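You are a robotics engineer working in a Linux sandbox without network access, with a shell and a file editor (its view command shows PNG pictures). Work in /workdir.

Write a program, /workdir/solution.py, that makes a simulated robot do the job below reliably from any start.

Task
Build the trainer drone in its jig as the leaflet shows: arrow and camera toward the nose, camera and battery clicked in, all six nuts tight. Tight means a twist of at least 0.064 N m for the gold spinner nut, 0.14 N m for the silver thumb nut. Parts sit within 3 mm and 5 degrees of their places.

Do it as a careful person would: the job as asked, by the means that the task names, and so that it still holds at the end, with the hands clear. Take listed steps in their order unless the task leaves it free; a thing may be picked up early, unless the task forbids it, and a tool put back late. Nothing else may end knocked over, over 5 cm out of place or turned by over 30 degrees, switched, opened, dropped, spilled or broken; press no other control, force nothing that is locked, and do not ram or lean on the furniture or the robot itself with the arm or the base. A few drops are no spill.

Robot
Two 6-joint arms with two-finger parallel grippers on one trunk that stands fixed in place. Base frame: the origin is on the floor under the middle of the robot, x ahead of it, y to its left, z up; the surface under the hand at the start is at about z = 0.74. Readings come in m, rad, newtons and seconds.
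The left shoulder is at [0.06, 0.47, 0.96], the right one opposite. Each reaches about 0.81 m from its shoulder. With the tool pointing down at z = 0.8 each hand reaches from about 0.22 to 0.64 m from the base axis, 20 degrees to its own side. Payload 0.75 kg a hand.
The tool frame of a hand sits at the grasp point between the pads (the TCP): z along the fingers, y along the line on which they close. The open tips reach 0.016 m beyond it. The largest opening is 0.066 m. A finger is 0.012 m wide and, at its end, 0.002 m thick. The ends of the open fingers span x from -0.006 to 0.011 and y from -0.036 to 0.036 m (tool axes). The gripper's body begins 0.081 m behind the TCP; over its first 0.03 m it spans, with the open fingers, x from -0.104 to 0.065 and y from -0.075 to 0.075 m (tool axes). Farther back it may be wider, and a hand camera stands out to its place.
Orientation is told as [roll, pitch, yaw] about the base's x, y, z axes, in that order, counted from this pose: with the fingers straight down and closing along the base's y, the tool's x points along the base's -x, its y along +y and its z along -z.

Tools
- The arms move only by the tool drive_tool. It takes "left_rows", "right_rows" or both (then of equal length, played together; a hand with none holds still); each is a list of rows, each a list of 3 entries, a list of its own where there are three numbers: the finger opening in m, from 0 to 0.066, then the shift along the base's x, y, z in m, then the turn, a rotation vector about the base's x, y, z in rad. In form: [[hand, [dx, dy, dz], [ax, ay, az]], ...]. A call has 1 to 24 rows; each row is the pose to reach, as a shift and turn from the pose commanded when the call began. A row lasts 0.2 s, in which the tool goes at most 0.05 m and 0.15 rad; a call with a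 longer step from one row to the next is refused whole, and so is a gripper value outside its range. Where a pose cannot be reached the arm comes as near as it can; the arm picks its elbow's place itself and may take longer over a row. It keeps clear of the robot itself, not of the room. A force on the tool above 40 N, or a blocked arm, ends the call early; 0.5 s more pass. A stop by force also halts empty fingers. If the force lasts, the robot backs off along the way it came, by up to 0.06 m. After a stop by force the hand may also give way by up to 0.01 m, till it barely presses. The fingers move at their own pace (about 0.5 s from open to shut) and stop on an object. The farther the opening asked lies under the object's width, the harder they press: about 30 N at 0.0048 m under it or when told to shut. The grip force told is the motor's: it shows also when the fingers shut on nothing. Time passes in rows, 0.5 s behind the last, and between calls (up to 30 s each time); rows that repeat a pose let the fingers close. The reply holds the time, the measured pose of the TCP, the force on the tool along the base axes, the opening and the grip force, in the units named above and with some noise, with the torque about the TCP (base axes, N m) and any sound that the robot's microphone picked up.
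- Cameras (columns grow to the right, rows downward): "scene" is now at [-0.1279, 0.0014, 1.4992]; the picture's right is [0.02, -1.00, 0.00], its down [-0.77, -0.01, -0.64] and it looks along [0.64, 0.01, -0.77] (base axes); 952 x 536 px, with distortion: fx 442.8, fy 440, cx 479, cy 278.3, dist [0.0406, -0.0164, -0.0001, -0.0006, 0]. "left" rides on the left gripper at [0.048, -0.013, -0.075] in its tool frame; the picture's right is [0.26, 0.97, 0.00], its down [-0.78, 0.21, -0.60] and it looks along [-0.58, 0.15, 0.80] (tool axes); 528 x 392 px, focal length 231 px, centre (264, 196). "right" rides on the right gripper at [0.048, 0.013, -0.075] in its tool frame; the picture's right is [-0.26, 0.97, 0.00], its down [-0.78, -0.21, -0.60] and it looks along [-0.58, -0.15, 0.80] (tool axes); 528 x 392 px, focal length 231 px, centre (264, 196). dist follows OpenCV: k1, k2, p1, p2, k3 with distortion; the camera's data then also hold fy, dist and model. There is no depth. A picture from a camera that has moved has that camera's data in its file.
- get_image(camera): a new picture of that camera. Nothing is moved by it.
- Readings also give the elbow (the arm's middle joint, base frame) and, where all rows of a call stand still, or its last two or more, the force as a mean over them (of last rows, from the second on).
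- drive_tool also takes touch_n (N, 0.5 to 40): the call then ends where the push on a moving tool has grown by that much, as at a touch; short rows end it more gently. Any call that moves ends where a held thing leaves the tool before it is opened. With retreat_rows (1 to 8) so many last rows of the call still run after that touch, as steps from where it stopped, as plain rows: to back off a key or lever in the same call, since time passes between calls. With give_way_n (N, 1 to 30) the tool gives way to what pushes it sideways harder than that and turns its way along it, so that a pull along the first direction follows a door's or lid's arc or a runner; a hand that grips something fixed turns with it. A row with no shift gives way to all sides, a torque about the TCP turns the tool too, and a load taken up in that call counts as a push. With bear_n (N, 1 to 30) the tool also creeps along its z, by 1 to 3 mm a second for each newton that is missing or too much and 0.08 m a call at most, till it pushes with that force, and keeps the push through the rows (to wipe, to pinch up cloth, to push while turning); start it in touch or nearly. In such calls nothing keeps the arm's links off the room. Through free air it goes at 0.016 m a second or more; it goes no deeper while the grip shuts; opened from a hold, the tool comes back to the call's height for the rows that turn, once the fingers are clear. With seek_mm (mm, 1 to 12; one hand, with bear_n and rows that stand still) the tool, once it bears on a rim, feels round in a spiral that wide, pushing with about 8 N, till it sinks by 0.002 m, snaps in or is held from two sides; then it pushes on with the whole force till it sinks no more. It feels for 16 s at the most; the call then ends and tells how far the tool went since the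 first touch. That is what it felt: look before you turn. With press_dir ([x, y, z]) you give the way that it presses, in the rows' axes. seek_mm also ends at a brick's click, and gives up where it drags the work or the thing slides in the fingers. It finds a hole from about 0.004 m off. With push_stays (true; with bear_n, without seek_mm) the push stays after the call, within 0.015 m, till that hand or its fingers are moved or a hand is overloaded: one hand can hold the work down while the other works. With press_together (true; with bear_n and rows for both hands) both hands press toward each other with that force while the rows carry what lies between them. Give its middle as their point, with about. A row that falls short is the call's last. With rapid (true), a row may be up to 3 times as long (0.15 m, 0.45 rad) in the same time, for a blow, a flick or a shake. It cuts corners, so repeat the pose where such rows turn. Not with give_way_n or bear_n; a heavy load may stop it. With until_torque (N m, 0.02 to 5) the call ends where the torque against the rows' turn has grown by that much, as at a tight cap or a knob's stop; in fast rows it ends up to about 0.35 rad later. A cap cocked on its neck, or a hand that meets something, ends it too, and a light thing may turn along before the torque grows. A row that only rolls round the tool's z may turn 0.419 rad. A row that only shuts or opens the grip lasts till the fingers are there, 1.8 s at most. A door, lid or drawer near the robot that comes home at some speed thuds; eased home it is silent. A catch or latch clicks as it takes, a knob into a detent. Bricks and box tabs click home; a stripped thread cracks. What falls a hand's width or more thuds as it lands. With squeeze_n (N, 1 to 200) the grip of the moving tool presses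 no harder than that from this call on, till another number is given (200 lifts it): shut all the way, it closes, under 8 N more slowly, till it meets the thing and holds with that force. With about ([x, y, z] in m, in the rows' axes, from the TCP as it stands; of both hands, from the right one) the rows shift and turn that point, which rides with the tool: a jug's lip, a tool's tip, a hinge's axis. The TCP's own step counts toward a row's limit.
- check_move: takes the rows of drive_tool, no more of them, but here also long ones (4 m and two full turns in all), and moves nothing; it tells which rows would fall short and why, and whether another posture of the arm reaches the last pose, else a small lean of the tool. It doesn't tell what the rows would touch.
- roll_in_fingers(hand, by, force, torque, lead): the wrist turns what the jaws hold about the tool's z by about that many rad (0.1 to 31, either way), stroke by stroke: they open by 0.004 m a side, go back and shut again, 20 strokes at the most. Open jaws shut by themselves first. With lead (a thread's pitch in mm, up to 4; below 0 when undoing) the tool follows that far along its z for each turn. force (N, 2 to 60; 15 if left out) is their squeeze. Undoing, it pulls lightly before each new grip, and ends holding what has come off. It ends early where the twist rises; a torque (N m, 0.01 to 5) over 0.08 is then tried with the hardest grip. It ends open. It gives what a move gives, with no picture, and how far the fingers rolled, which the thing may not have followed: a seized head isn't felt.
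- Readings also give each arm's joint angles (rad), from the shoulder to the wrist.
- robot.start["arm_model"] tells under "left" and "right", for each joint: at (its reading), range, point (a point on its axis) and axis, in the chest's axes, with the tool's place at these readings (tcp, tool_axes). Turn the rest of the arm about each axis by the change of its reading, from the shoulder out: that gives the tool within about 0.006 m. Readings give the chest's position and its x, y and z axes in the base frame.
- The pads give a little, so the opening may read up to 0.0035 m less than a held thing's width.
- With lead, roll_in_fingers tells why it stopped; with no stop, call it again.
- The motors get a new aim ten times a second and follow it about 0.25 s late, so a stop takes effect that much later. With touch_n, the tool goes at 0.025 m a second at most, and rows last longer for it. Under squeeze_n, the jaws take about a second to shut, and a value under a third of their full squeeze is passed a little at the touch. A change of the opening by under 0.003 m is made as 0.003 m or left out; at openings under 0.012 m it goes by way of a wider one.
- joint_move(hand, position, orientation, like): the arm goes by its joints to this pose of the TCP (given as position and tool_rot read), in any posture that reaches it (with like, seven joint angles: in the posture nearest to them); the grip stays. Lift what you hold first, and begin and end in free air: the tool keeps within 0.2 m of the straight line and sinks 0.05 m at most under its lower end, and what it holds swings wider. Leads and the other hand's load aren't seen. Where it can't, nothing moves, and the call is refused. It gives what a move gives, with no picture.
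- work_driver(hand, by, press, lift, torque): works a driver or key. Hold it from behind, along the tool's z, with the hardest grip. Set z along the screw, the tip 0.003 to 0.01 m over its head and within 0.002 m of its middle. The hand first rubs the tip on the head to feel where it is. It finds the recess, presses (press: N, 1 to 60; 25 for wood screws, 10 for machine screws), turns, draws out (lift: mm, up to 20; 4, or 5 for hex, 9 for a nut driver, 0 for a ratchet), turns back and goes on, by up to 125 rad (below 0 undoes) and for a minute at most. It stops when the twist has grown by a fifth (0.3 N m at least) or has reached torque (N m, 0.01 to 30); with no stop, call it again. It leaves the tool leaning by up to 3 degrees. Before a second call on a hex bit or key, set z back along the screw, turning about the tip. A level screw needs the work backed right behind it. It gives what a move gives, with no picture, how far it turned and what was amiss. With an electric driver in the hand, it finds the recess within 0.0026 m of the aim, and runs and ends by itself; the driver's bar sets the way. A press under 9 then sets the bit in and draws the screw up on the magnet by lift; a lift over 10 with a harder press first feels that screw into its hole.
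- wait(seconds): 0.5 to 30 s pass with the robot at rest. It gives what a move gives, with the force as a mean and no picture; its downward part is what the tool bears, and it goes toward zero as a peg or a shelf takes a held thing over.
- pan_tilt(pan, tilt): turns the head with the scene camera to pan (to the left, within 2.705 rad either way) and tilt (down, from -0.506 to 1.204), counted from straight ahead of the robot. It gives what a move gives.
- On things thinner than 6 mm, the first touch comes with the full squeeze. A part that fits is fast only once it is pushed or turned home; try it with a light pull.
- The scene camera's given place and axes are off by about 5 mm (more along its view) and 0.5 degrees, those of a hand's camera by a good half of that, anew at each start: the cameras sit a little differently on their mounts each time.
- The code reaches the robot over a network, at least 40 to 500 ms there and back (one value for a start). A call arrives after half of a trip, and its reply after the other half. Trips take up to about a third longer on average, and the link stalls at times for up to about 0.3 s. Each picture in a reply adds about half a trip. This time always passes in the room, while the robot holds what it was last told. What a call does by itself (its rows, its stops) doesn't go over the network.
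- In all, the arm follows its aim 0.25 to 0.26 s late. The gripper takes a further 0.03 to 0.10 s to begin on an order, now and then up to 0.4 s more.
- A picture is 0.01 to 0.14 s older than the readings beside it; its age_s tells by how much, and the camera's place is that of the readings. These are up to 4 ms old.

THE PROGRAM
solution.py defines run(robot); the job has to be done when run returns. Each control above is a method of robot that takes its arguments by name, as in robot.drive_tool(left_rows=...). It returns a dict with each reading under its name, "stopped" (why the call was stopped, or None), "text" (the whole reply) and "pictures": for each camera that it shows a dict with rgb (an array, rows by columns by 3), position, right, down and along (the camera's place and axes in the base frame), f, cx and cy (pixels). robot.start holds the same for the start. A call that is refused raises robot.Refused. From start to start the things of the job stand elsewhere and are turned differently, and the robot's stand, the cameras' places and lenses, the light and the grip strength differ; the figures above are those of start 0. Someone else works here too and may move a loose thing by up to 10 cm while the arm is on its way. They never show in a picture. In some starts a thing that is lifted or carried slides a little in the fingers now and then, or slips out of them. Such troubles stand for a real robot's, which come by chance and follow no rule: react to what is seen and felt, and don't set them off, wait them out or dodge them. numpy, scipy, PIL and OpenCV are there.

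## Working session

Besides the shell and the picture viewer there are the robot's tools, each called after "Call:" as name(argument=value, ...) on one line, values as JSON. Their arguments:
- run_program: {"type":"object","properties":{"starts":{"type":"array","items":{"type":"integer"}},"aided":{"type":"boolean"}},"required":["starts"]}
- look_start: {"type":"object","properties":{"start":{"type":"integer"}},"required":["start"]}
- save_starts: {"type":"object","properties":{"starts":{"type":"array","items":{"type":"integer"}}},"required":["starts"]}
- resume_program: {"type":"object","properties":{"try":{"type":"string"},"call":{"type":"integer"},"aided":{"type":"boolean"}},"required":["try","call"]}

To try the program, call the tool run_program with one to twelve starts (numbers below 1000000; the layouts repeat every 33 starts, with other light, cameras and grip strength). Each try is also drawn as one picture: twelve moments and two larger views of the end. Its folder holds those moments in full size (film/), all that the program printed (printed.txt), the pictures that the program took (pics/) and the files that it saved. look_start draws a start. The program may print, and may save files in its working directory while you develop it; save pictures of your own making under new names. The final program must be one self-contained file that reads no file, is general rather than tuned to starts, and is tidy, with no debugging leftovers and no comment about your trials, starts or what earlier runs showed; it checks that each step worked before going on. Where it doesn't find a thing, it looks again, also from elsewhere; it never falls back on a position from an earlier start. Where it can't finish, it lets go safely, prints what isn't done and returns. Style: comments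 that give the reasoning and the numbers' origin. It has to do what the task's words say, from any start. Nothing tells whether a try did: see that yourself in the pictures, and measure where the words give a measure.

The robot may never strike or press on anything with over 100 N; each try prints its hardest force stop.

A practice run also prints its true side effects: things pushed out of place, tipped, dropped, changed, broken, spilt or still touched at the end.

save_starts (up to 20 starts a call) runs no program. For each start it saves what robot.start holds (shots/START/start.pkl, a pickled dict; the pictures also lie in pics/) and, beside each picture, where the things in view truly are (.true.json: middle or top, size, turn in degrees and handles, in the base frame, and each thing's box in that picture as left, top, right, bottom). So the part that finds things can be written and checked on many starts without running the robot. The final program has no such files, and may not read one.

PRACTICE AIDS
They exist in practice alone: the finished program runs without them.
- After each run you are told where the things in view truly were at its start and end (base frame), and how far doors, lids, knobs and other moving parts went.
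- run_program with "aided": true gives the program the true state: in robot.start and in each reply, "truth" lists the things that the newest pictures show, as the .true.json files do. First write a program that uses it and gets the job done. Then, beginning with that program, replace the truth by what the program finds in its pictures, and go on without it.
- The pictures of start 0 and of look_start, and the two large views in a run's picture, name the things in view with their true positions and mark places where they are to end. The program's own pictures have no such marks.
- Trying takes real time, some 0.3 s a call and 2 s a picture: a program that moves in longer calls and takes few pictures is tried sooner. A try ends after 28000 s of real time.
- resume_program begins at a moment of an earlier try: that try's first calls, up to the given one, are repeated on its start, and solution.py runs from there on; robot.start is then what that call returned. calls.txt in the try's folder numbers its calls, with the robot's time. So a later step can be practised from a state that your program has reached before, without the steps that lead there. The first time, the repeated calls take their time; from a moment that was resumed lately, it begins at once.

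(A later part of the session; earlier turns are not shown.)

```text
 2610 s  Mishap: the left hand was stopped: stopped in row 3 (left hand): the held thing left the tool; the commanded pose is now the measured one.
 2800 s  Part 15: white propeller
 2875 s  Part 16: blue propeller
 2961 s  Part 17: spinner nut
 3423 s  The spinner nut is felt to hold 0.10 N m.
 3432 s  Part 18: spinner nut
 3911 s  The spinner nut is felt to hold 0.11 N m.
 3921 s  Part 19: spinner nut
 4291 s  The spinner nut is felt to hold 0.19 N m.
 4300 s  Part 20: spinner nut
 4674 s  The spinner nut is felt to hold 0.17 N m.
 4882 s  The drone is built.

start 184: the program ran to its end; ended at 5911 s after 2134 calls; force stops 4, the hardest at 40 N; side effects: none; picture: runs/064_start184/film.png
truly, at the start (base frame, m): bottom plate middle [0.624, -0.341, 0.775], turned 105.0 degrees; red motor arm middle [0.319, -0.119, 0.76], turned 99.0 degrees; red motor arm middle [0.394, -0.358, 0.76], turned -5.0 degrees; grey motor arm middle [0.44, -0.237, 0.76], turned -11.0 degrees; grey motor arm middle [0.342, -0.475, 0.76], turned 110.0 degrees; clamp plate middle [0.459, -0.586, 0.755], turned -90.0 degrees; autopilot board middle [0.573, 0.048, 0.748], turned -35.0 degrees; battery plate middle [0.492, -0.461, 0.752], turned -91.0 degrees; white propeller middle [0.454, 0.277, 0.764], turned 0.0 degrees; blue propeller middle [0.586, 0.279, 0.764], turned 0.0 degrees; white propeller middle [0.454, 0.141, 0.764], turned 0.0 degrees; blue propeller middle [0.586, 0.143, 0.764], turned 0.0 degrees; yellow camera middle [0.302, -0.271, 0.751], turned -34.0 degrees; silver thumb nut middle [0.459, 0.374, 0.746], turned -16.0 degrees; silver thumb nut middle [0.321, 0.266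, 0.746], turned 80.0 degrees; trainer battery middle [0.62, -0.233, 0.756], turned -79.0 degrees
truly, at the end (base frame, m): bottom plate middle [0.493, -0.1, 0.791], turned -90.0 degrees; red motor arm middle [0.453, -0.047, 0.787], turned 134.0 degrees; red motor arm middle [0.452, -0.153, 0.787], turned -135.0 degrees; grey motor arm middle [0.558, -0.047, 0.787], turned 45.0 degrees; grey motor arm middle [0.558, -0.153, 0.788], turned -45.0 degrees; clamp plate middle [0.505, -0.101, 0.787], turned 90.0 degrees; autopilot board middle [0.505, -0.1, 0.783], turned -90.0 degrees; battery plate middle [0.505, -0.1, 0.808], turned 90.0 degrees; white propeller middle [0.42, 0.003, 0.796], turned 86.0 degrees; blue propeller middle [0.426, -0.2, 0.796], turned -60.0 degrees; white propeller middle [0.601, -0.176, 0.796], turned 56.0 degrees; blue propeller middle [0.606, -0.02, 0.796], turned -33.0 degrees; yellow camera middle [0.426, -0.1, 0.781], turned -90.0 degrees; silver thumb nut middle [0.453, -0.1, 0.812], turned -31.0 degrees; silver thumb nut middle [0.557, -0.1, 0.812], turned 167.0 degrees; trainer battery middle [0.505, -0.1, 0.822], turned -90.0 degrees
  220 s  Part 1: bottom plate
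  317 s  Part 2: grey motor arm
  381 s  Part 3: grey motor arm
  454 s  Part 4: red motor arm
  516 s  Part 5: red motor arm
  583 s  Part 6: clamp plate
  650 s  Part 7: camera
  808 s  Part 8: autopilot board
  947 s  Part 9: battery plate
 1020 s  Part 10: thumb nut
 1386 s  Part 11: thumb nut
 1832 s  Mishap: the fingers do not get round the thumb nut.
 2092 s  The thumb nut is felt to hold 0.26 N m.
 2235 s  The thumb nut is felt to hold 0.24 N m.
 2297 s  The thumb nut is felt to hold 0.28 N m.
 2310 s  Part 12: battery
 2371 s  Part 13: blue propeller
 2473 s  Part 14: white propeller
 2627 s  Part 15: white propeller
 2751 s  Mishap: the white propeller has tipped in the fingers.
 2884 s  Mishap: the left hand was stopped: stopped in row 8 (left hand): the held thing left the tool; the commanded pose is now the measured one.
 2984 s  Part 16: blue propeller
 3134 s  Mishap: the blue propeller has tipped in the fingers.
 3266 s  Part 17: spinner nut
 4016 s  The spinner nut is felt to hold 0.17 N m.
 4040 s  Part 18: spinner nut
 4636 s  The spinner nut is felt to hold 0.15 N m.
 4646 s  Part 19: spinner nut
 5085 s  The spinner nut is felt to hold 0.14 N m.
 5096 s  Part 20: spinner nut
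 5568 s  The spinner nut is felt to hold 0.16 N m.
 5899 s  The drone is built.

start 185: the program ran to its end; ended at 4704 s after 1812 calls; force stops 3, the hardest at 40 N; side effects: none; picture: runs/064_start185/film.png
truly, at the start (base frame, m): bottom plate middle [0.642, -0.187, 0.773], turned 144.0 degrees; red motor arm middle [0.46, -0.26, 0.76], turned -2.0 degrees; red motor arm middle [0.391, -0.326, 0.76], turned 11.0 degrees; grey motor arm middle [0.655, -0.589, 0.76], turned 57.0 degrees; grey motor arm middle [0.438, -0.469, 0.76], turned -116.0 degrees; clamp plate middle [0.574, -0.414, 0.765], turned -88.0 degrees; autopilot board middle [0.347, -0.02, 0.748], turned 91.0 degrees; battery plate middle [0.57, -0.482, 0.755], turned -91.0 degrees; white propeller middle [0.468, 0.275, 0.75], turned -3.0 degrees; blue propeller middle [0.586, 0.279, 0.764], turned 0.0 degrees; white propeller middle [0.454, 0.141, 0.764], turned 0.0 degrees; blue propeller middle [0.586, 0.143, 0.764], turned 0.0 degrees; yellow camera middle [0.302, -0.173, 0.751], turned 175.0 degrees; silver thumb nut middle [0.367, 0.205, 0.746], turned 62.0 degrees; silver thumb nut middle [0.351, -0.095, 0.746], turned -61.0 degrees; trainer battery middle [0.334, -0.44, 0.756], turned -58.0 degrees
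truly, at the end (base frame, m): bottom plate middle [0.493, -0.1, 0.791], turned -90.0 degrees; red motor arm middle [0.453, -0.047, 0.787], turned 134.0 degrees; red motor arm middle [0.454, -0.154, 0.787], turned -133.0 degrees; grey motor arm middle [0.559, -0.151, 0.787], turned -44.0 degrees; grey motor arm middle [0.558, -0.047, 0.787], turned 45.0 degrees; clamp plate middle [0.505, -0.1, 0.787], turned -90.0 degrees; autopilot board middle [0.505, -0.1, 0.783], turned -90.0 degrees; battery plate middle [0.505, -0.1, 0.808], turned -90.0 degrees; white propeller middle [0.417, -0.027, 0.796], turned -91.0 degrees; blue propeller middle [0.435, -0.188, 0.796], turned 3.0 degrees; white propeller middle [0.601, -0.199, 0.796], turned -59.0 degrees; blue propeller middle [0.603, -0.023, 0.796], turned -46.0 degrees; yellow camera middle [0.427, -0.1, 0.781], turned -90.0 degrees; silver thumb nut middle [0.453, -0.1, 0.812], turned -59.0 degrees; silver thumb nut middle [0.557, -0.1, 0.812], turned -152.0 degrees; trainer battery middle [0.505, -0.1, 0.822], turned 90.0 degrees
  190 s  Part 1: bottom plate
  273 s  Part 2: grey motor arm
  331 s  Part 3: grey motor arm
  394 s  Part 4: red motor arm
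  447 s  Part 5: red motor arm
  500 s  Mishap: the red motor arm has tipped in the fingers.
  579 s  Part 6: clamp plate
  644 s  Part 7: camera
  744 s  Part 8: autopilot board
  804 s  Part 9: battery plate
  858 s  Part 10: thumb nut
 1135 s  Part 11: thumb nut
 1560 s  The thumb nut is felt to hold 0.30 N m.
 1662 s  The thumb nut is felt to hold 0.28 N m.
 1714 s  The thumb nut is felt to hold 0.28 N m.
 1724 s  Part 12: battery
 1785 s  Part 13: blue propeller
 1872 s  Part 14: white propeller
 2010 s  Part 15: white propeller
 2092 s  Part 16: blue propeller
 2196 s  Mishap: the blue propeller has moved.
 2301 s  Part 17: spinner nut
 3067 s  The spinner nut is felt to hold 0.16 N m.
 3089 s  Part 18: spinner nut
 3586 s  The spinner nut is felt to hold 0.13 N m.
 3595 s  Part 19: spinner nut
 3966 s  The spinner nut is felt to hold 0.11 N m.
 3975 s  Part 20: spinner nut
 4456 s  The spinner nut is felt to hold 0.11 N m.
 4694 s  The drone is built.

start 186: the program ran to its end; ended at 6408 s after 2302 calls; force stops 4, the hardest at 40 N; side effects: none; picture: runs/064_start186/film.png
truly, at the start (base frame, m): bottom plate middle [0.45, -0.273, 0.774], turned -12.0 degrees; red motor arm middle [0.346, -0.154, 0.76], turned 8.0 degrees; red motor arm middle [0.287, -0.258, 0.76], turned -23.0 degrees; grey motor arm middle [0.313, -0.358, 0.76], turned -1.0 degrees; grey motor arm middle [0.401, -0.454, 0.76], turned -9.0 degrees; clamp plate middle [0.591, -0.292, 0.762], turned -109.0 degrees; autopilot board middle [0.287, 0.268, 0.748], turned -108.0 degrees; battery plate middle [0.51, -0.388, 0.755], turned -90.0 degrees; white propeller middle [0.404, 0.377, 0.764], turned 0.0 degrees; blue propeller middle [0.536, 0.379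, 0.764], turned 0.0 degrees; white propeller middle [0.421, 0.234, 0.75], turned -16.0 degrees; blue propeller middle [0.551, 0.245, 0.75], turned 0.0 degrees; yellow camera middle [0.3, 0.058, 0.751], turned 177.0 degrees; silver thumb nut middle [0.246, 0.005, 0.746], turned -88.0 degrees; silver thumb nut middle [0.288, 0.145, 0.746], turned 1.0 degrees; trainer battery middle [0.465, -0.137, 0.756], turned -96.0 degrees
truly, at the end (base frame, m): bottom plate middle [0.443, 0.0, 0.791], turned -90.0 degrees; red motor arm middle [0.402, 0.053, 0.787], turned 135.0 degrees; red motor arm middle [0.403, -0.053, 0.787], turned -134.0 degrees; grey motor arm middle [0.507, 0.053, 0.787], turned 45.0 degrees; grey motor arm middle [0.507, -0.053, 0.787], turned -46.0 degrees; clamp plate middle [0.455, 0.0, 0.787], turned -90.0 degrees; autopilot board middle [0.455, 0.0, 0.783], turned -90.0 degrees; battery plate middle [0.455, 0.0, 0.808], turned 90.0 degrees; white propeller middle [0.381, 0.083, 0.796], turned -14.0 degrees; blue propeller middle [0.381, -0.08, 0.796], turned 31.0 degrees; white propeller middle [0.547, -0.075, 0.796], turned 73.0 degrees; blue propeller middle [0.55, 0.076, 0.796], turned -60.0 degrees; yellow camera middle [0.376, 0.0, 0.781], turned -90.0 degrees; silver thumb nut middle [0.507, 0.0, 0.812], turned 79.0 degrees; silver thumb nut middle [0.403, 0.0, 0.812], turned 20.0 degrees; trainer battery middle [0.455, 0.0, 0.822], turned -90.0 degrees
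  228 s  Part 1: bottom plate
  327 s  Part 2: grey motor arm
  442 s  Mishap: the grey motor arm has tipped in the fingers.
  543 s  Part 3: grey motor arm
  620 s  Part 4: red motor arm
  696 s  Part 5: red motor arm
  771 s  Part 6: clamp plate
  848 s  Part 7: camera
 1127 s  Mishap: the camera does not click in.
 1226 s  Part 8: autopilot board
 1297 s  Part 9: battery plate
 1378 s  Part 10: thumb nut
 1859 s  Part 11: thumb nut
 2072 s  Mishap: the thumb nut does not go in.
 2150 s  Mishap: the thumb nut has moved.
 2181 s  Mishap: the thumb nut is not where it should be.
 2421 s  Mishap: the thumb nut does not go in.
 2822 s  Mishap: the thumb nut does not go in.
 3358 s  The thumb nut is felt to hold 0.30 N m.
 3545 s  The thumb nut is felt to hold 0.22 N m.
 3640 s  The thumb nut is felt to hold 0.23 N m.
 3666 s  Part 12: battery
 3745 s  Part 13: blue propeller
 3855 s  Part 14: white propeller
 4021 s  Part 15: white propeller
 4164 s  Part 16: blue propeller
 4274 s  Part 17: spinner nut
 4698 s  The spinner nut is felt to hold 0.13 N m.
 4709 s  Part 18: spinner nut
 5217 s  The spinner nut is felt to hold 0.18 N m.
 5227 s  Part 19: spinner nut
 5641 s  The spinner nut is felt to hold 0.17 N m.
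 5652 s  Part 20: spinner nut
 6090 s  The spinner nut is felt to hold 0.12 N m.
 6396 s  The drone is built.

start 187: the program ran to its end; ended at 4293 s after 1754 calls; force stops 0; side effects: none; picture: runs/064_start187/film.png
truly, at the start (base frame, m): bottom plate middle [0.586, -0.095, 0.776], turned -113.0 degrees; red motor arm middle [0.4, -0.195, 0.76], turned -7.0 degrees; red motor arm middle [0.427, -0.474, 0.76], turned 36.0 degrees; grey motor arm middle [0.277, -0.268, 0.76], turned -81.0 degrees; grey motor arm middle [0.408, -0.315, 0.76], turned -146.0 degrees; clamp plate middle [0.561, -0.222, 0.765], turned 60.0 degrees; autopilot board middle [0.589, 0.23, 0.748], turned 135.0 degrees; battery plate middle [0.63, -0.327, 0.752], turned -96.0 degrees; white propeller middle [0.454, 0.427, 0.764], turned 0.0 degrees; blue propeller middle [0.586, 0.429, 0.764], turned 0.0 degrees; white propeller middle [0.44, 0.278, 0.75], turned -13.0 degrees; blue propeller middle [0.586, 0.293, 0.764], turned 0.0 degrees; yellow camera middle [0.33, 0.07, 0.751], turned 40.0 degrees; silver thumb nut middle [0.287, 0.32, 0.746], turned -126.0 degrees; silver thumb nut middle [0.386, 0.18, 0.746], turned 107.0 degrees; trainer battery middle [0.352, -0.009, 0.756], turned 147.0 degrees
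truly, at the end (base frame, m): bottom plate middle [0.493, 0.05, 0.791], turned -90.0 degrees; red motor arm middle [0.452, 0.102, 0.787], turned 135.0 degrees; red motor arm middle [0.452, -0.003, 0.787], turned -136.0 degrees; grey motor arm middle [0.558, -0.003, 0.788], turned -46.0 degrees; grey motor arm middle [0.559, 0.102, 0.787], turned 44.0 degrees; clamp plate middle [0.505, 0.05, 0.787], turned 90.0 degrees; autopilot board middle [0.505, 0.05, 0.783], turned -90.0 degrees; battery plate middle [0.505, 0.05, 0.808], turned -90.0 degrees; white propeller middle [0.432, 0.139, 0.796], turned 14.0 degrees; blue propeller middle [0.409, -0.024, 0.796], turned 115.0 degrees; white propeller middle [0.578, -0.037, 0.796], turned 179.0 degrees; blue propeller middle [0.601, 0.124, 0.796], turned -62.0 degrees; yellow camera middle [0.427, 0.05, 0.781], turned -90.0 degrees; silver thumb nut middle [0.453, 0.05, 0.812], turned 86.0 degrees; silver thumb nut middle [0.557, 0.05, 0.812], turned 138.0 degrees; trainer battery middle [0.505, 0.05, 0.822], turned -90.0 degrees
  172 s  Part 1: bottom plate
  241 s  Part 2: grey motor arm
  348 s  Part 3: grey motor arm
  443 s  Part 4: red motor arm
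  501 s  Mishap: the red motor arm does not sit right.
  566 s  Part 5: red motor arm
  648 s  Part 6: clamp plate
  706 s  Part 7: camera
  853 s  Part 8: autopilot board
  950 s  Part 9: battery plate
 1064 s  Part 10: thumb nut
 1472 s  Part 11: thumb nut
 1871 s  The thumb nut is felt to hold 0.28 N m.
 2002 s  The thumb nut is felt to hold 0.22 N m.
 2048 s  The thumb nut is felt to hold 0.36 N m.
 2058 s  Part 12: battery
 2118 s  Part 13: blue propeller
 2193 s  Part 14: white propeller
 2340 s  Part 15: white propeller
 2409 s  Part 16: blue propeller
 2492 s  Part 17: spinner nut
 2507 s  Mishap: the spinner nut is not where it should be.
 2912 s  The spinner nut is felt to hold 0.12 N m.
 2920 s  Part 18: spinner nut
 3357 s  The spinner nut is felt to hold 0.09 N m.
 3366 s  Part 19: spinner nut
 3701 s  The spinner nut is felt to hold 0.17 N m.
 3710 s  Part 20: spinner nut
 4154 s  The spinner nut is felt to hold 0.17 N m.
 4283 s  The drone is built.

start 188: the program ran to its end; ended at 5788 s after 2105 calls; force stops 1, the hardest at 40 N; side effects: none; picture: runs/064_start188/film.png
truly, at the start (base frame, m): bottom plate middle [0.65, 0.137, 0.772], turned 20.0 degrees; red motor arm middle [0.381, -0.042, 0.76], turned -5.0 degrees; red motor arm middle [0.417, -0.132, 0.76], turned 4.0 degrees; grey motor arm middle [0.365, -0.222, 0.76], turned -166.0 degrees; grey motor arm middle [0.427, -0.313, 0.76], turned -20.0 degrees; clamp plate middle [0.56, -0.158, 0.765], turned -90.0 degrees; autopilot board middle [0.326, 0.394, 0.748], turned -94.0 degrees; battery plate middle [0.579, -0.239, 0.755], turned -93.0 degrees; white propeller middle [0.454, 0.527, 0.764], turned 0.0 degrees; blue propeller middle [0.586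, 0.529, 0.764], turned 0.0 degrees; white propeller middle [0.471, 0.386, 0.75], turned -9.0 degrees; blue propeller middle [0.586, 0.393, 0.764], turned 0.0 degrees; yellow camera middle [0.334, 0.145, 0.751], turned 89.0 degrees; silver thumb nut middle [0.667, 0.264, 0.746], turned 107.0 degrees; silver thumb nut middle [0.301, 0.561, 0.746], turned 130.0 degrees; trainer battery middle [0.337, 0.044, 0.756], turned 55.0 degrees
truly, at the end (base frame, m): bottom plate middle [0.493, 0.15, 0.791], turned -90.0 degrees; red motor arm middle [0.452, 0.203, 0.788], turned 135.0 degrees; red motor arm middle [0.452, 0.097, 0.788], turned -136.0 degrees; grey motor arm middle [0.558, 0.202, 0.787], turned 44.0 degrees; grey motor arm middle [0.557, 0.096, 0.787], turned -46.0 degrees; clamp plate middle [0.505, 0.15, 0.787], turned 90.0 degrees; autopilot board middle [0.506, 0.15, 0.783], turned -90.0 degrees; battery plate middle [0.505, 0.15, 0.808], turned -90.0 degrees; white propeller middle [0.431, 0.244, 0.796], turned 28.0 degrees; blue propeller middle [0.405, 0.072, 0.796], turned 134.0 degrees; white propeller middle [0.605, 0.056, 0.796], turned -20.0 degrees; blue propeller middle [0.606, 0.245, 0.796], turned 31.0 degrees; yellow camera middle [0.427, 0.15, 0.781], turned -90.0 degrees; silver thumb nut middle [0.557, 0.15, 0.812], turned 116.0 degrees; silver thumb nut middle [0.453, 0.15, 0.813], turned -41.0 degrees; trainer battery middle [0.505, 0.15, 0.822], turned 90.0 degrees
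  215 s  Part 1: bottom plate
  316 s  Part 2: grey motor arm
  436 s  Part 3: grey motor arm
  468 s  Mishap: the grey motor arm has moved.
  510 s  Mishap: the grey motor arm is not where it should be.
  856 s  Part 4: red motor arm
  886 s  Mishap: the left hand was stopped: stopped in row 10 (left hand): the held thing left the tool; the commanded pose is now the measured one.
 1025 s  Part 5: red motor arm
 1096 s  Part 6: clamp plate
 1136 s  Mishap: the clamp plate cannot be brought there as it is held.
 1266 s  Part 7: camera
 1511 s  Part 8: autopilot board
 1572 s  Part 9: battery plate
 1718 s  Part 10: thumb nut
 2274 s  Mishap: the left hand was stopped: stopped in row 13 (left hand): the held thing left the tool; the commanded pose is now the measured one.
 2312 s  Part 11: thumb nut
 2509 s  Mishap: the thumb nut does not go in.
 2804 s  Mishap: the left hand was stopped: stopped in row 23 (left hand): the held thing left the tool; the commanded pose is now the measured one.
 3081 s  The thumb nut is felt to hold 0.33 N m.
 3145 s  The thumb nut is felt to hold 0.25 N m.
 3213 s  The thumb nut is felt to hold 0.31 N m.
 3224 s  Part 12: battery
 3287 s  Part 13: blue propeller
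 3361 s  Part 14: white propeller
 3488 s  Part 15: white propeller
 3610 s  Part 16: blue propeller
 3690 s  Part 17: spinner nut
 4132 s  The spinner nut is felt to hold 0.10 N m.
 4142 s  Part 18: spinner nut
 4751 s  The spinner nut is felt to hold 0.10 N m.
 4762 s  Part 19: spinner nut
 5238 s  The spinner nut is felt to hold 0.10 N m.
 5249 s  Part 20: spinner nut
 5646 s  The spinner nut is felt to hold 0.11 N m.
 5776 s  The drone is built.

start 189: the program ran to its end; ended at 5627 s after 2068 calls; force stops 3, the hardest at 40 N; side effects: none; picture: runs/064_start189/film.png
truly, at the start (base frame, m): bottom plate middle [0.484, -0.291, 0.774], turned 107.0 degrees; red motor arm middle [0.383, -0.2, 0.76], turned -2.0 degrees; red motor arm middle [0.328, -0.415, 0.76], turned 157.0 degrees; grey motor arm middle [0.51, -0.497, 0.76], turned -176.0 degrees; grey motor arm middle [0.316, -0.098, 0.76], turned 78.0 degrees; clamp plate middle [0.649, -0.024, 0.76], turned 15.0 degrees; autopilot board middle [0.298, 0.176, 0.748], turned 136.0 degrees; battery plate middle [0.558, -0.38, 0.755], turned -91.0 degrees; white propeller middle [0.444, 0.364, 0.75], turned -5.0 degrees; blue propeller middle [0.586, 0.379, 0.764], turned 0.0 degrees; white propeller middle [0.468, 0.24, 0.75], turned -3.0 degrees; blue propeller middle [0.586, 0.243, 0.764], turned 0.0 degrees; yellow camera middle [0.363, 0.093, 0.751], turned -63.0 degrees; silver thumb nut middle [0.592, 0.128, 0.746], turned 54.0 degrees; silver thumb nut middle [0.309, 0.315, 0.746], turned 28.0 degrees; trainer battery middle [0.319, 0.016, 0.756], turned -82.0 degrees
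truly, at the end (base frame, m): bottom plate middle [0.493, 0.0, 0.791], turned -90.0 degrees; red motor arm middle [0.451, 0.051, 0.787], turned 137.0 degrees; red motor arm middle [0.452, -0.053, 0.787], turned -135.0 degrees; grey motor arm middle [0.557, -0.054, 0.788], turned -46.0 degrees; grey motor arm middle [0.558, 0.052, 0.787], turned 44.0 degrees; clamp plate middle [0.504, -0.001, 0.787], turned -90.0 degrees; autopilot board middle [0.504, 0.0, 0.783], turned -90.0 degrees; battery plate middle [0.505, -0.001, 0.808], turned -90.0 degrees; white propeller middle [0.429, 0.081, 0.796], turned -13.0 degrees; blue propeller middle [0.427, -0.077, 0.796], turned 46.0 degrees; white propeller middle [0.599, -0.077, 0.796], turned 61.0 degrees; blue propeller middle [0.601, 0.074, 0.796], turned -63.0 degrees; yellow camera middle [0.426, 0.0, 0.781], turned -90.0 degrees; silver thumb nut middle [0.557, 0.0, 0.812], turned 70.0 degrees; silver thumb nut middle [0.453, 0.0, 0.812], turned 59.0 degrees; trainer battery middle [0.504, -0.001, 0.822], turned -90.0 degrees
  217 s  Part 1: bottom plate
  325 s  Part 2: grey motor arm
  400 s  Part 3: grey motor arm
  481 s  Part 4: red motor arm
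  578 s  Part 5: red motor arm
  637 s  Part 6: clamp plate
  758 s  Part 7: camera
  878 s  Part 8: autopilot board
  992 s  Part 9: battery plate
 1070 s  Part 10: thumb nut
 1408 s  Part 11: thumb nut
 2015 s  The thumb nut is felt to hold 0.21 N m.
 2255 s  The thumb nut is felt to hold 0.18 N m.
 2292 s  Mishap: the right hand was stopped: stopped in row 1 (right hand): the held thing left the tool; the commanded pose is now the measured one.
 2390 s  The thumb nut is felt to hold 0.26 N m.
 2404 s  Part 12: battery
 2459 s  Part 13: blue propeller
 2557 s  Part 14: white propeller
 2732 s  Part 15: white propeller
 2815 s  Part 16: blue propeller
 2916 s  Mishap: the blue propeller has tipped in the fingers.
 3057 s  Part 17: spinner nut
 3408 s  Mishap: the spinner nut has risen.
 3676 s  The spinner nut is felt to hold 0.10 N m.
 3686 s  Part 18: spinner nut
 4005 s  Mishap: the spinner nut has risen.
 4294 s  The spinner nut is felt to hold 0.13 N m.
 4305 s  Part 19: spinner nut
 4760 s  The spinner nut is felt to hold 0.13 N m.
 4770 s  Part 20: spinner nut
 5242 s  The spinner nut is felt to hold 0.13 N m.
 5615 s  The drone is built.

start 190: the program ran to its end; ended at 4850 s after 1965 calls; force stops 3, the hardest at 40 N; side effects: none; picture: runs/064_start190/film.png
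truly, at the start (base frame, m): bottom plate middle [0.604, -0.146, 0.767], turned 89.0 degrees; red motor arm middle [0.362, -0.179, 0.76], turned -31.0 degrees; red motor arm middle [0.375, -0.267, 0.76], turned 0.0 degrees; grey motor arm middle [0.363, -0.508, 0.76], turned 70.0 degrees; grey motor arm middle [0.311, -0.361, 0.76], turned 124.0 degrees; clamp plate middle [0.53, -0.251, 0.765], turned -64.0 degrees; autopilot board middle [0.658, 0.063, 0.748], turned 23.0 degrees; battery plate middle [0.637, -0.417, 0.751], turned -74.0 degrees; white propeller middle [0.454, 0.377, 0.764], turned 0.0 degrees; blue propeller middle [0.586, 0.379, 0.764], turned 0.0 degrees; white propeller middle [0.467, 0.24, 0.75], turned -4.0 degrees; blue propeller middle [0.586, 0.243, 0.764], turned 0.0 degrees; yellow camera middle [0.43, -0.325, 0.751], turned 19.0 degrees; silver thumb nut middle [0.654, 0.159, 0.746], turned -90.0 degrees; silver thumb nut middle [0.444, 0.473, 0.746], turned 87.0 degrees; trainer battery middle [0.342, -0.031, 0.756], turned -178.0 degrees
truly, at the end (base frame, m): bottom plate middle [0.493, 0.001, 0.791], turned -90.0 degrees; red motor arm middle [0.452, 0.054, 0.787], turned 134.0 degrees; red motor arm middle [0.451, -0.052, 0.787], turned -136.0 degrees; grey motor arm middle [0.557, -0.052, 0.787], turned -45.0 degrees; grey motor arm middle [0.558, 0.052, 0.787], turned 44.0 degrees; clamp plate middle [0.504, 0.0, 0.787], turned -90.0 degrees; autopilot board middle [0.504, 0.0, 0.783], turned -90.0 degrees; battery plate middle [0.504, 0.0, 0.808], turned -90.0 degrees; white propeller middle [0.432, 0.087, 0.796], turned -2.0 degrees; blue propeller middle [0.428, -0.078, 0.796], turned 31.0 degrees; white propeller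 middle [0.602, -0.077, 0.796], turned 46.0 degrees; blue propeller middle [0.599, 0.072, 0.796], turned -74.0 degrees; yellow camera middle [0.426, 0.0, 0.781], turned -90.0 degrees; silver thumb nut middle [0.557, 0.001, 0.812], turned -177.0 degrees; silver thumb nut middle [0.453, 0.001, 0.812], turned 58.0 degrees; trainer battery middle [0.504, 0.0, 0.822], turned -90.0 degrees
  177 s  Part 1: bottom plate
  303 s  Part 2: grey motor arm
  474 s  Part 3: grey motor arm
  539 s  Part 4: red motor arm
  601 s  Part 5: red motor arm
  656 s  Part 6: clamp plate
  716 s  Part 7: camera
  884 s  Mishap: the camera does not click in.
  989 s  Part 8: autopilot board
 1054 s  Part 9: battery plate
 1141 s  Part 10: thumb nut
 1490 s  Part 11: thumb nut
 1979 s  The thumb nut is felt to hold 0.20 N m.
 2057 s  Mishap: the right hand was stopped: stopped in row 13 (right hand): the held thing left the tool; the commanded pose is now the measured one.
 2213 s  The thumb nut is felt to hold 0.30 N m.
 2420 s  The thumb nut is felt to hold 0.18 N m.
 2444 s  Part 12: battery
 2507 s  Part 13: blue propeller
 2586 s  Part 14: white propeller
 2733 s  Mishap: the white propeller does not sit right.
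 2793 s  Part 15: white propeller
 2866 s  Part 16: blue propeller
 2949 s  Part 17: spinner nut
 3416 s  The spinner nut is felt to hold 0.10 N m.
 3426 s  Part 18: spinner nut
 3864 s  The spinner nut is felt to hold 0.15 N m.
 3873 s  Part 19: spinner nut
 4275 s  The spinner nut is felt to hold 0.16 N m.
 4284 s  Part 20: spinner nut
 4705 s  The spinner nut is felt to hold 0.12 N m.
 4839 s  The drone is built.

start 191: the program ran to its end; ended at 5803 s after 2212 calls; force stops 1, the hardest at 40 N; side effects: none; picture: runs/064_start191/film.png
truly, at the start (base frame, m): bottom plate middle [0.601, -0.127, 0.772], turned 127.0 degrees; red motor arm middle [0.386, -0.198, 0.76], turned -8.0 degrees; red motor arm middle [0.51, -0.48, 0.76], turned 7.0 degrees; grey motor arm middle [0.295, -0.298, 0.76], turned 42.0 degrees; grey motor arm middle [0.358, -0.428, 0.76], turned 22.0 degrees; clamp plate middle [0.612, -0.287, 0.755], turned -43.0 degrees; autopilot board middle [0.297, 0.118, 0.748], turned -14.0 degrees; battery plate middle [0.461, -0.336, 0.754], turned -89.0 degrees; white propeller middle [0.403, 0.377, 0.764], turned 0.0 degrees; blue propeller middle [0.535, 0.379, 0.764], turned 0.0 degrees; white propeller middle [0.404, 0.21, 0.743], turned 11.0 degrees; blue propeller middle [0.536, 0.243, 0.764], turned 0.0 degrees; yellow camera middle [0.305, -0.046, 0.751], turned -53.0 degrees; silver thumb nut middle [0.357, 0.329, 0.746], turned -118.0 degrees; silver thumb nut middle [0.575, 0.12, 0.746], turned 25.0 degrees; trainer battery middle [0.279, -0.123, 0.756], turned -175.0 degrees
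truly, at the end (base frame, m): bottom plate middle [0.443, 0.001, 0.791], turned -90.0 degrees; red motor arm middle [0.402, 0.053, 0.787], turned 135.0 degrees; red motor arm middle [0.401, -0.051, 0.787], turned -136.0 degrees; grey motor arm middle [0.507, 0.054, 0.787], turned 45.0 degrees; grey motor arm middle [0.507, -0.052, 0.787], turned -46.0 degrees; clamp plate middle [0.454, 0.001, 0.787], turned -90.0 degrees; autopilot board middle [0.455, 0.001, 0.783], turned -90.0 degrees; battery plate middle [0.455, 0.001, 0.808], turned 90.0 degrees; white propeller middle [0.373, 0.101, 0.796], turned 66.0 degrees; blue propeller middle [0.379, -0.08, 0.796], turned 18.0 degrees; white propeller middle [0.527, -0.09, 0.796], turned -164.0 degrees; blue propeller middle [0.551, 0.1, 0.796], turned 45.0 degrees; yellow camera middle [0.376, 0.001, 0.781], turned -90.0 degrees; silver thumb nut middle [0.403, 0.001, 0.812], turned -73.0 degrees; silver thumb nut middle [0.507, 0.001, 0.812], turned 24.0 degrees; trainer battery middle [0.455, 0.001, 0.822], turned 90.0 degrees
  199 s  Part 1: bottom plate
  284 s  Part 2: grey motor arm
  388 s  Mishap: the grey motor arm has tipped in the fingers.
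  443 s  Mishap: the fingers do not get round the grey motor arm.
  490 s  Mishap: the left hand was stopped: stopped in row 6 (left hand): the held thing left the tool; the commanded pose is now the measured one.
  586 s  Mishap: the grey motor arm has tipped in the fingers.
  669 s  Part 3: grey motor arm
  738 s  Part 4: red motor arm
  807 s  Mishap: the red motor arm does not sit right.
  884 s  Part 5: red motor arm
  979 s  Mishap: the red motor arm has tipped in the fingers.
 1084 s  Part 6: clamp plate
 1146 s  Part 7: camera
 1305 s  Part 8: autopilot board
 1376 s  Mishap: the left hand was stopped: stopped in row 4 (left hand): the force on the tool passed its limit at 40 N (the readings are from after the stop); the commanded pose is now the measured one.
 1459 s  Part 9: battery plate
 1541 s  Part 10: thumb nut
 1706 s  Mishap: the fingers do not get round the thumb nut.
 2039 s  Part 11: thumb nut
 2078 s  Mishap: the left hand was stopped: stopped in row 8 (left hand): the held thing left the tool; the commanded pose is now the measured one.
 2572 s  Mishap: the thumb nut has risen.
 2707 s  The thumb nut is felt to hold 0.26 N m.
 2827 s  The thumb nut is felt to hold 0.15 N m.
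 2892 s  The thumb nut is felt to hold 0.19 N m.
 2903 s  Part 12: battery
 3060 s  Mishap: the battery does not click in.
 3137 s  Mishap: the right hand was stopped: stopped in row 7 (right hand): the held thing left the tool; the commanded pose is now the measured one.
 3248 s  Part 13: blue propeller
 3332 s  Part 14: white propeller
 3479 s  Part 15: white propeller
 3515 s  Mishap: the white propeller is not where it should be.
 3601 s  Mishap: the left hand was stopped: stopped in row 8 (left hand): the held thing left the tool; the commanded pose is now the measured one.
 3688 s  Part 16: blue propeller
 3788 s  Part 17: spinner nut
 4259 s  The spinner nut is felt to hold 0.08 N m.
 4268 s  Part 18: spinner nut
 4803 s  The spinner nut is felt to hold 0.11 N m.
 4813 s  Part 19: spinner nut
 5156 s  The spinner nut is felt to hold 0.19 N m.
 5166 s  Part 20: spinner nut
 5575 s  The spinner nut is felt to hold 0.09 N m.
 5792 s  The drone is built.

start 192: the program ran to its end; ended at 4703 s after 1914 calls; force stops 0; side effects: none; picture: runs/064_start192/film.png
truly, at the start (base frame, m): bottom plate middle [0.646, -0.389, 0.773], turned -71.0 degrees; red motor arm middle [0.293, -0.311, 0.76], turned -88.0 degrees; red motor arm middle [0.422, -0.446, 0.76], turned 124.0 degrees; grey motor arm middle [0.519, -0.639, 0.76], turned -4.0 degrees; grey motor arm middle [0.309, -0.459, 0.76], turned -87.0 degrees; clamp plate middle [0.507, -0.206, 0.763], turned -106.0 degrees; autopilot board middle [0.498, 0.093, 0.748], turned 172.0 degrees; battery plate middle [0.58, -0.517, 0.755], turned -88.0 degrees; white propeller middle [0.454, 0.277, 0.764], turned 0.0 degrees; blue propeller middle [0.586, 0.279, 0.764], turned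 0.0 degrees; white propeller middle [0.454, 0.141, 0.764], turned 0.0 degrees; blue propeller middle [0.586, 0.143, 0.764], turned 0.0 degrees; yellow camera middle [0.405, -0.281, 0.751], turned -172.0 degrees; silver thumb nut middle [0.335, 0.234, 0.746], turned -28.0 degrees; silver thumb nut middle [0.374, 0.048, 0.746], turned -127.0 degrees; trainer battery middle [0.332, -0.185, 0.756], turned 0.0 degrees
truly, at the end (base frame, m): bottom plate middle [0.493, -0.1, 0.791], turned -90.0 degrees; red motor arm middle [0.453, -0.047, 0.787], turned 134.0 degrees; red motor arm middle [0.452, -0.152, 0.787], turned -136.0 degrees; grey motor arm middle [0.557, -0.153, 0.787], turned -46.0 degrees; grey motor arm middle [0.559, -0.047, 0.787], turned 45.0 degrees; clamp plate middle [0.505, -0.1, 0.787], turned 90.0 degrees; autopilot board middle [0.505, -0.1, 0.783], turned -90.0 degrees; battery plate middle [0.506, -0.1, 0.808], turned 90.0 degrees; white propeller middle [0.407, -0.004, 0.796], turned 150.0 degrees; blue propeller middle [0.403, -0.19, 0.796], turned -167.0 degrees; white propeller middle [0.598, -0.202, 0.796], turned -62.0 degrees; blue propeller middle [0.608, -0.01, 0.796], turned 5.0 degrees; yellow camera middle [0.427, -0.1, 0.781], turned -90.0 degrees; silver thumb nut middle [0.453, -0.1, 0.812], turned -158.0 degrees; trainer battery middle [0.506, -0.1, 0.822], turned 90.0 degrees; gold spinner nut middle [0.419, -0.012, 0.809], turned 91.0 degrees
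  300 s  Part 1: bottom plate
  363 s  Part 2: grey motor arm
  418 s  Part 3: grey motor arm
  473 s  Part 4: red motor arm
  530 s  Part 5: red motor arm
  590 s  Part 6: clamp plate
  644 s  Part 7: camera
  791 s  Part 8: autopilot board
  919 s  Part 9: battery plate
  979 s  Part 10: thumb nut
 1248 s  Part 11: thumb nut
 1654 s  The thumb nut is felt to hold 0.26 N m.
 1727 s  Mishap: the right hand was stopped: stopped in row 13 (right hand): the held thing left the tool; the commanded pose is now the measured one.
 1801 s  The thumb nut is felt to hold 0.27 N m.
 1850 s  The thumb nut is felt to hold 0.27 N m.
 1859 s  Part 12: battery
 1909 s  Part 13: blue propeller
 1988 s  Part 14: white propeller
 2108 s  Mishap: the white propeller has tipped in the fingers.
 2217 s  Part 15: white propeller
 2274 s  Mishap: the white propeller has tipped in the fingers.
 2381 s  Mishap: the white propeller has tipped in the fingers.
 2506 s  Part 16: blue propeller
 2664 s  Part 17: spinner nut
 3237 s  The spinner nut is felt to hold 0.09 N m.
 3258 s  Part 18: spinner nut
 3734 s  The spinner nut is felt to hold 0.13 N m.
 3746 s  Part 19: spinner nut
 4168 s  The spinner nut is felt to hold 0.14 N m.
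 4177 s  Part 20: spinner nut
 4609 s  The spinner nut is felt to hold 0.11 N m.
 4693 s  The drone is built.
```

```bash
cd /workdir; cat tmp/endpics.py; echo ----; cat tmp/endnuts.py; ls runs/064_start181 | head -20; ls runs/064_start181/film
```

```text
import glob,sys,os,cv2,numpy as np
def last(run,n):
    F=sorted(glob.glob(run+'/pics/*.png'),key=lambda f:int(os.path.basename(f).split('_')[0]))
    return F[-n:]
if __name__=='__main__':
    ims=[]
    for run in sorted(glob.glob(f'/workdir/runs/{sys.argv[1]}_*')):
        f=last(run,2)[int(sys.argv[2])];im=cv2.imread(f)[:260]
        cv2.putText(im,run[-3:]+' '+os.path.basename(f),(3,14),0,0.5,(0,0,255),1);ims.append(im)
    while len(ims)%3: ims.append(0*ims[0])
    cv2.imwrite('/workdir/tmp/m.png',np.vstack([np.hstack(ims[i:i+3]) for i in range(0,len(ims),3)]))
----
import sys;sys.path.insert(0,'/workdir/tmp')
from endpics import *
import json
rows=[]
for run in sorted(glob.glob(f'/workdir/runs/{sys.argv[1]}_*')):
    if 'is built' not in open(run+'/printed.txt').read(): continue
    row=[]
    for f in last(run,10)[:8]:
        im=cv2.imread(f);h=cv2.cvtColor(im,cv2.COLOR_BGR2HSV)
        m=((h[...,0]>14)&(h[...,0]<30)&(h[...,1]>130)&(h[...,2]>50)).astype(np.float32)
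        yy,xx=np.mgrid[:392,:528];w=np.exp(-((yy-80)/70.)**2)*np.maximum(np.exp(-((xx-189)/70.)**2),np.exp(-((xx-339)/70.)**2))
        s=cv2.GaussianBlur(m,(0,0),9)*w;y,x=np.unravel_index(s.argmax(),s.shape)
        c=cv2.getRectSubPix(im,(100,80),(float(x),float(y)));c=cv2.resize(c,(160,128),interpolation=cv2.INTER_CUBIC)
        cv2.putText(c,run[-3:]+' '+os.path.basename(f)[:6],(2,11),0,0.4,(0,0,255),1);row.append(c)
    rows.append(np.hstack(row))
cv2.imwrite('/workdir/tmp/m.png',np.vstack(rows))
calls.txt
film
film.png
pics
printed.txt
solution.py
00_0s.png
01_101s.png
02_269s.png
03_633s.png
04_965s.png
05_1473s.png
06_2193s.png
07_2616s.png
08_3224s.png
09_3969s.png
10_4883s.png
11_5981s.png
```

```bash
cd /workdir; for s in 181 182 183 184 185 186 187 188 189 190 191 192; do echo "$s: $(grep -c Mishap runs/064_start$s/printed.txt) mishaps; $(grep -o 'felt to hold [0-9.]*' runs/064_start$s/printed.txt | awk '{printf "%s ", $4}') | $(tail -1 runs/064_start$s/printed.txt)"; done; head -14 runs/064_start182/printed.txt | cut -c1-220
```

```text
181: 6 mishaps; 0.21 0.24 0.24 0.14 0.17 0.14 0.13  |  5971 s  The drone is built.
182: 13 mishaps; 0.23 0.20 0.26 0.16 0.10 0.11 0.11  |  5203 s  The drone is built.
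183: 4 mishaps; 0.21 0.14 0.23 0.10 0.11 0.19 0.17  |  4882 s  The drone is built.
184: 4 mishaps; 0.26 0.24 0.28 0.17 0.15 0.14 0.16  |  5899 s  The drone is built.
185: 2 mishaps; 0.30 0.28 0.28 0.16 0.13 0.11 0.11  |  4694 s  The drone is built.
186: 7 mishaps; 0.30 0.22 0.23 0.13 0.18 0.17 0.12  |  6396 s  The drone is built.
187: 2 mishaps; 0.28 0.22 0.36 0.12 0.09 0.17 0.17  |  4283 s  The drone is built.
188: 7 mishaps; 0.33 0.25 0.31 0.10 0.10 0.10 0.11  |  5776 s  The drone is built.
189: 4 mishaps; 0.21 0.18 0.26 0.10 0.13 0.13 0.13  |  5615 s  The drone is built.
190: 3 mishaps; 0.20 0.30 0.18 0.10 0.15 0.16 0.12  |  4839 s  The drone is built.
191: 14 mishaps; 0.26 0.15 0.19 0.08 0.11 0.19 0.09  |  5792 s  The drone is built.
192: 4 mishaps; 0.26 0.27 0.27 0.09 0.13 0.14 0.11  |  4693 s  The drone is built.
  171 s  Part 1: bottom plate
  265 s  Part 2: grey motor arm
  448 s  Mishap: the grey motor arm has tipped in the fingers.
  535 s  Part 3: grey motor arm
  594 s  Part 4: red motor arm
  676 s  Mishap: the left hand was stopped: stopped in row 6 (left hand): the held thing left the tool; the commanded pose is now the measured one.
  758 s  Part 5: red motor arm
  815 s  Part 6: clamp plate
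  873 s  Part 7: camera
  896 s  Mishap: the camera has moved.
 1139 s  Part 8: autopilot board
 1202 s  Part 9: battery plate
 1267 s  Mishap: the battery plate is not where it should be.
 1371 s  Part 10: thumb nut
```

```bash
cd /workdir; python tmp/endpics.py 064 0; cp tmp/m.png tmp/end064_a.png; python tmp/endnuts.py 064; cp tmp/m.png tmp/end064_nuts.png; python - <<'E'
import cv2,glob,numpy as np
ims=[]
for run in sorted(glob.glob('/workdir/runs/064_*')):
    f=sorted(glob.glob(run+'/film/*.png'))[-1];im=cv2.imread(f)
    print(im.shape,end=' ')
    im=cv2.resize(im,(520,int(520*im.shape[0]/im.shape[1])),interpolation=cv2.INTER_AREA)
    cv2.putText(im,run[-3:],(3,16),0,0.6,(0,0,255),2);ims.append(im)
cv2.imwrite('/workdir/tmp/end064_film.png',np.vstack([np.hstack(ims[i:i+3]) for i in range(0,12,3)]))
E
```

```text
(400, 640, 3) (400, 640, 3) (400, 640, 3) (400, 640, 3) (400, 640, 3) (400, 640, 3) (400, 640, 3) (400, 640, 3) (400, 640, 3) (400, 640, 3) (400, 640, 3) (400, 640, 3) 
```

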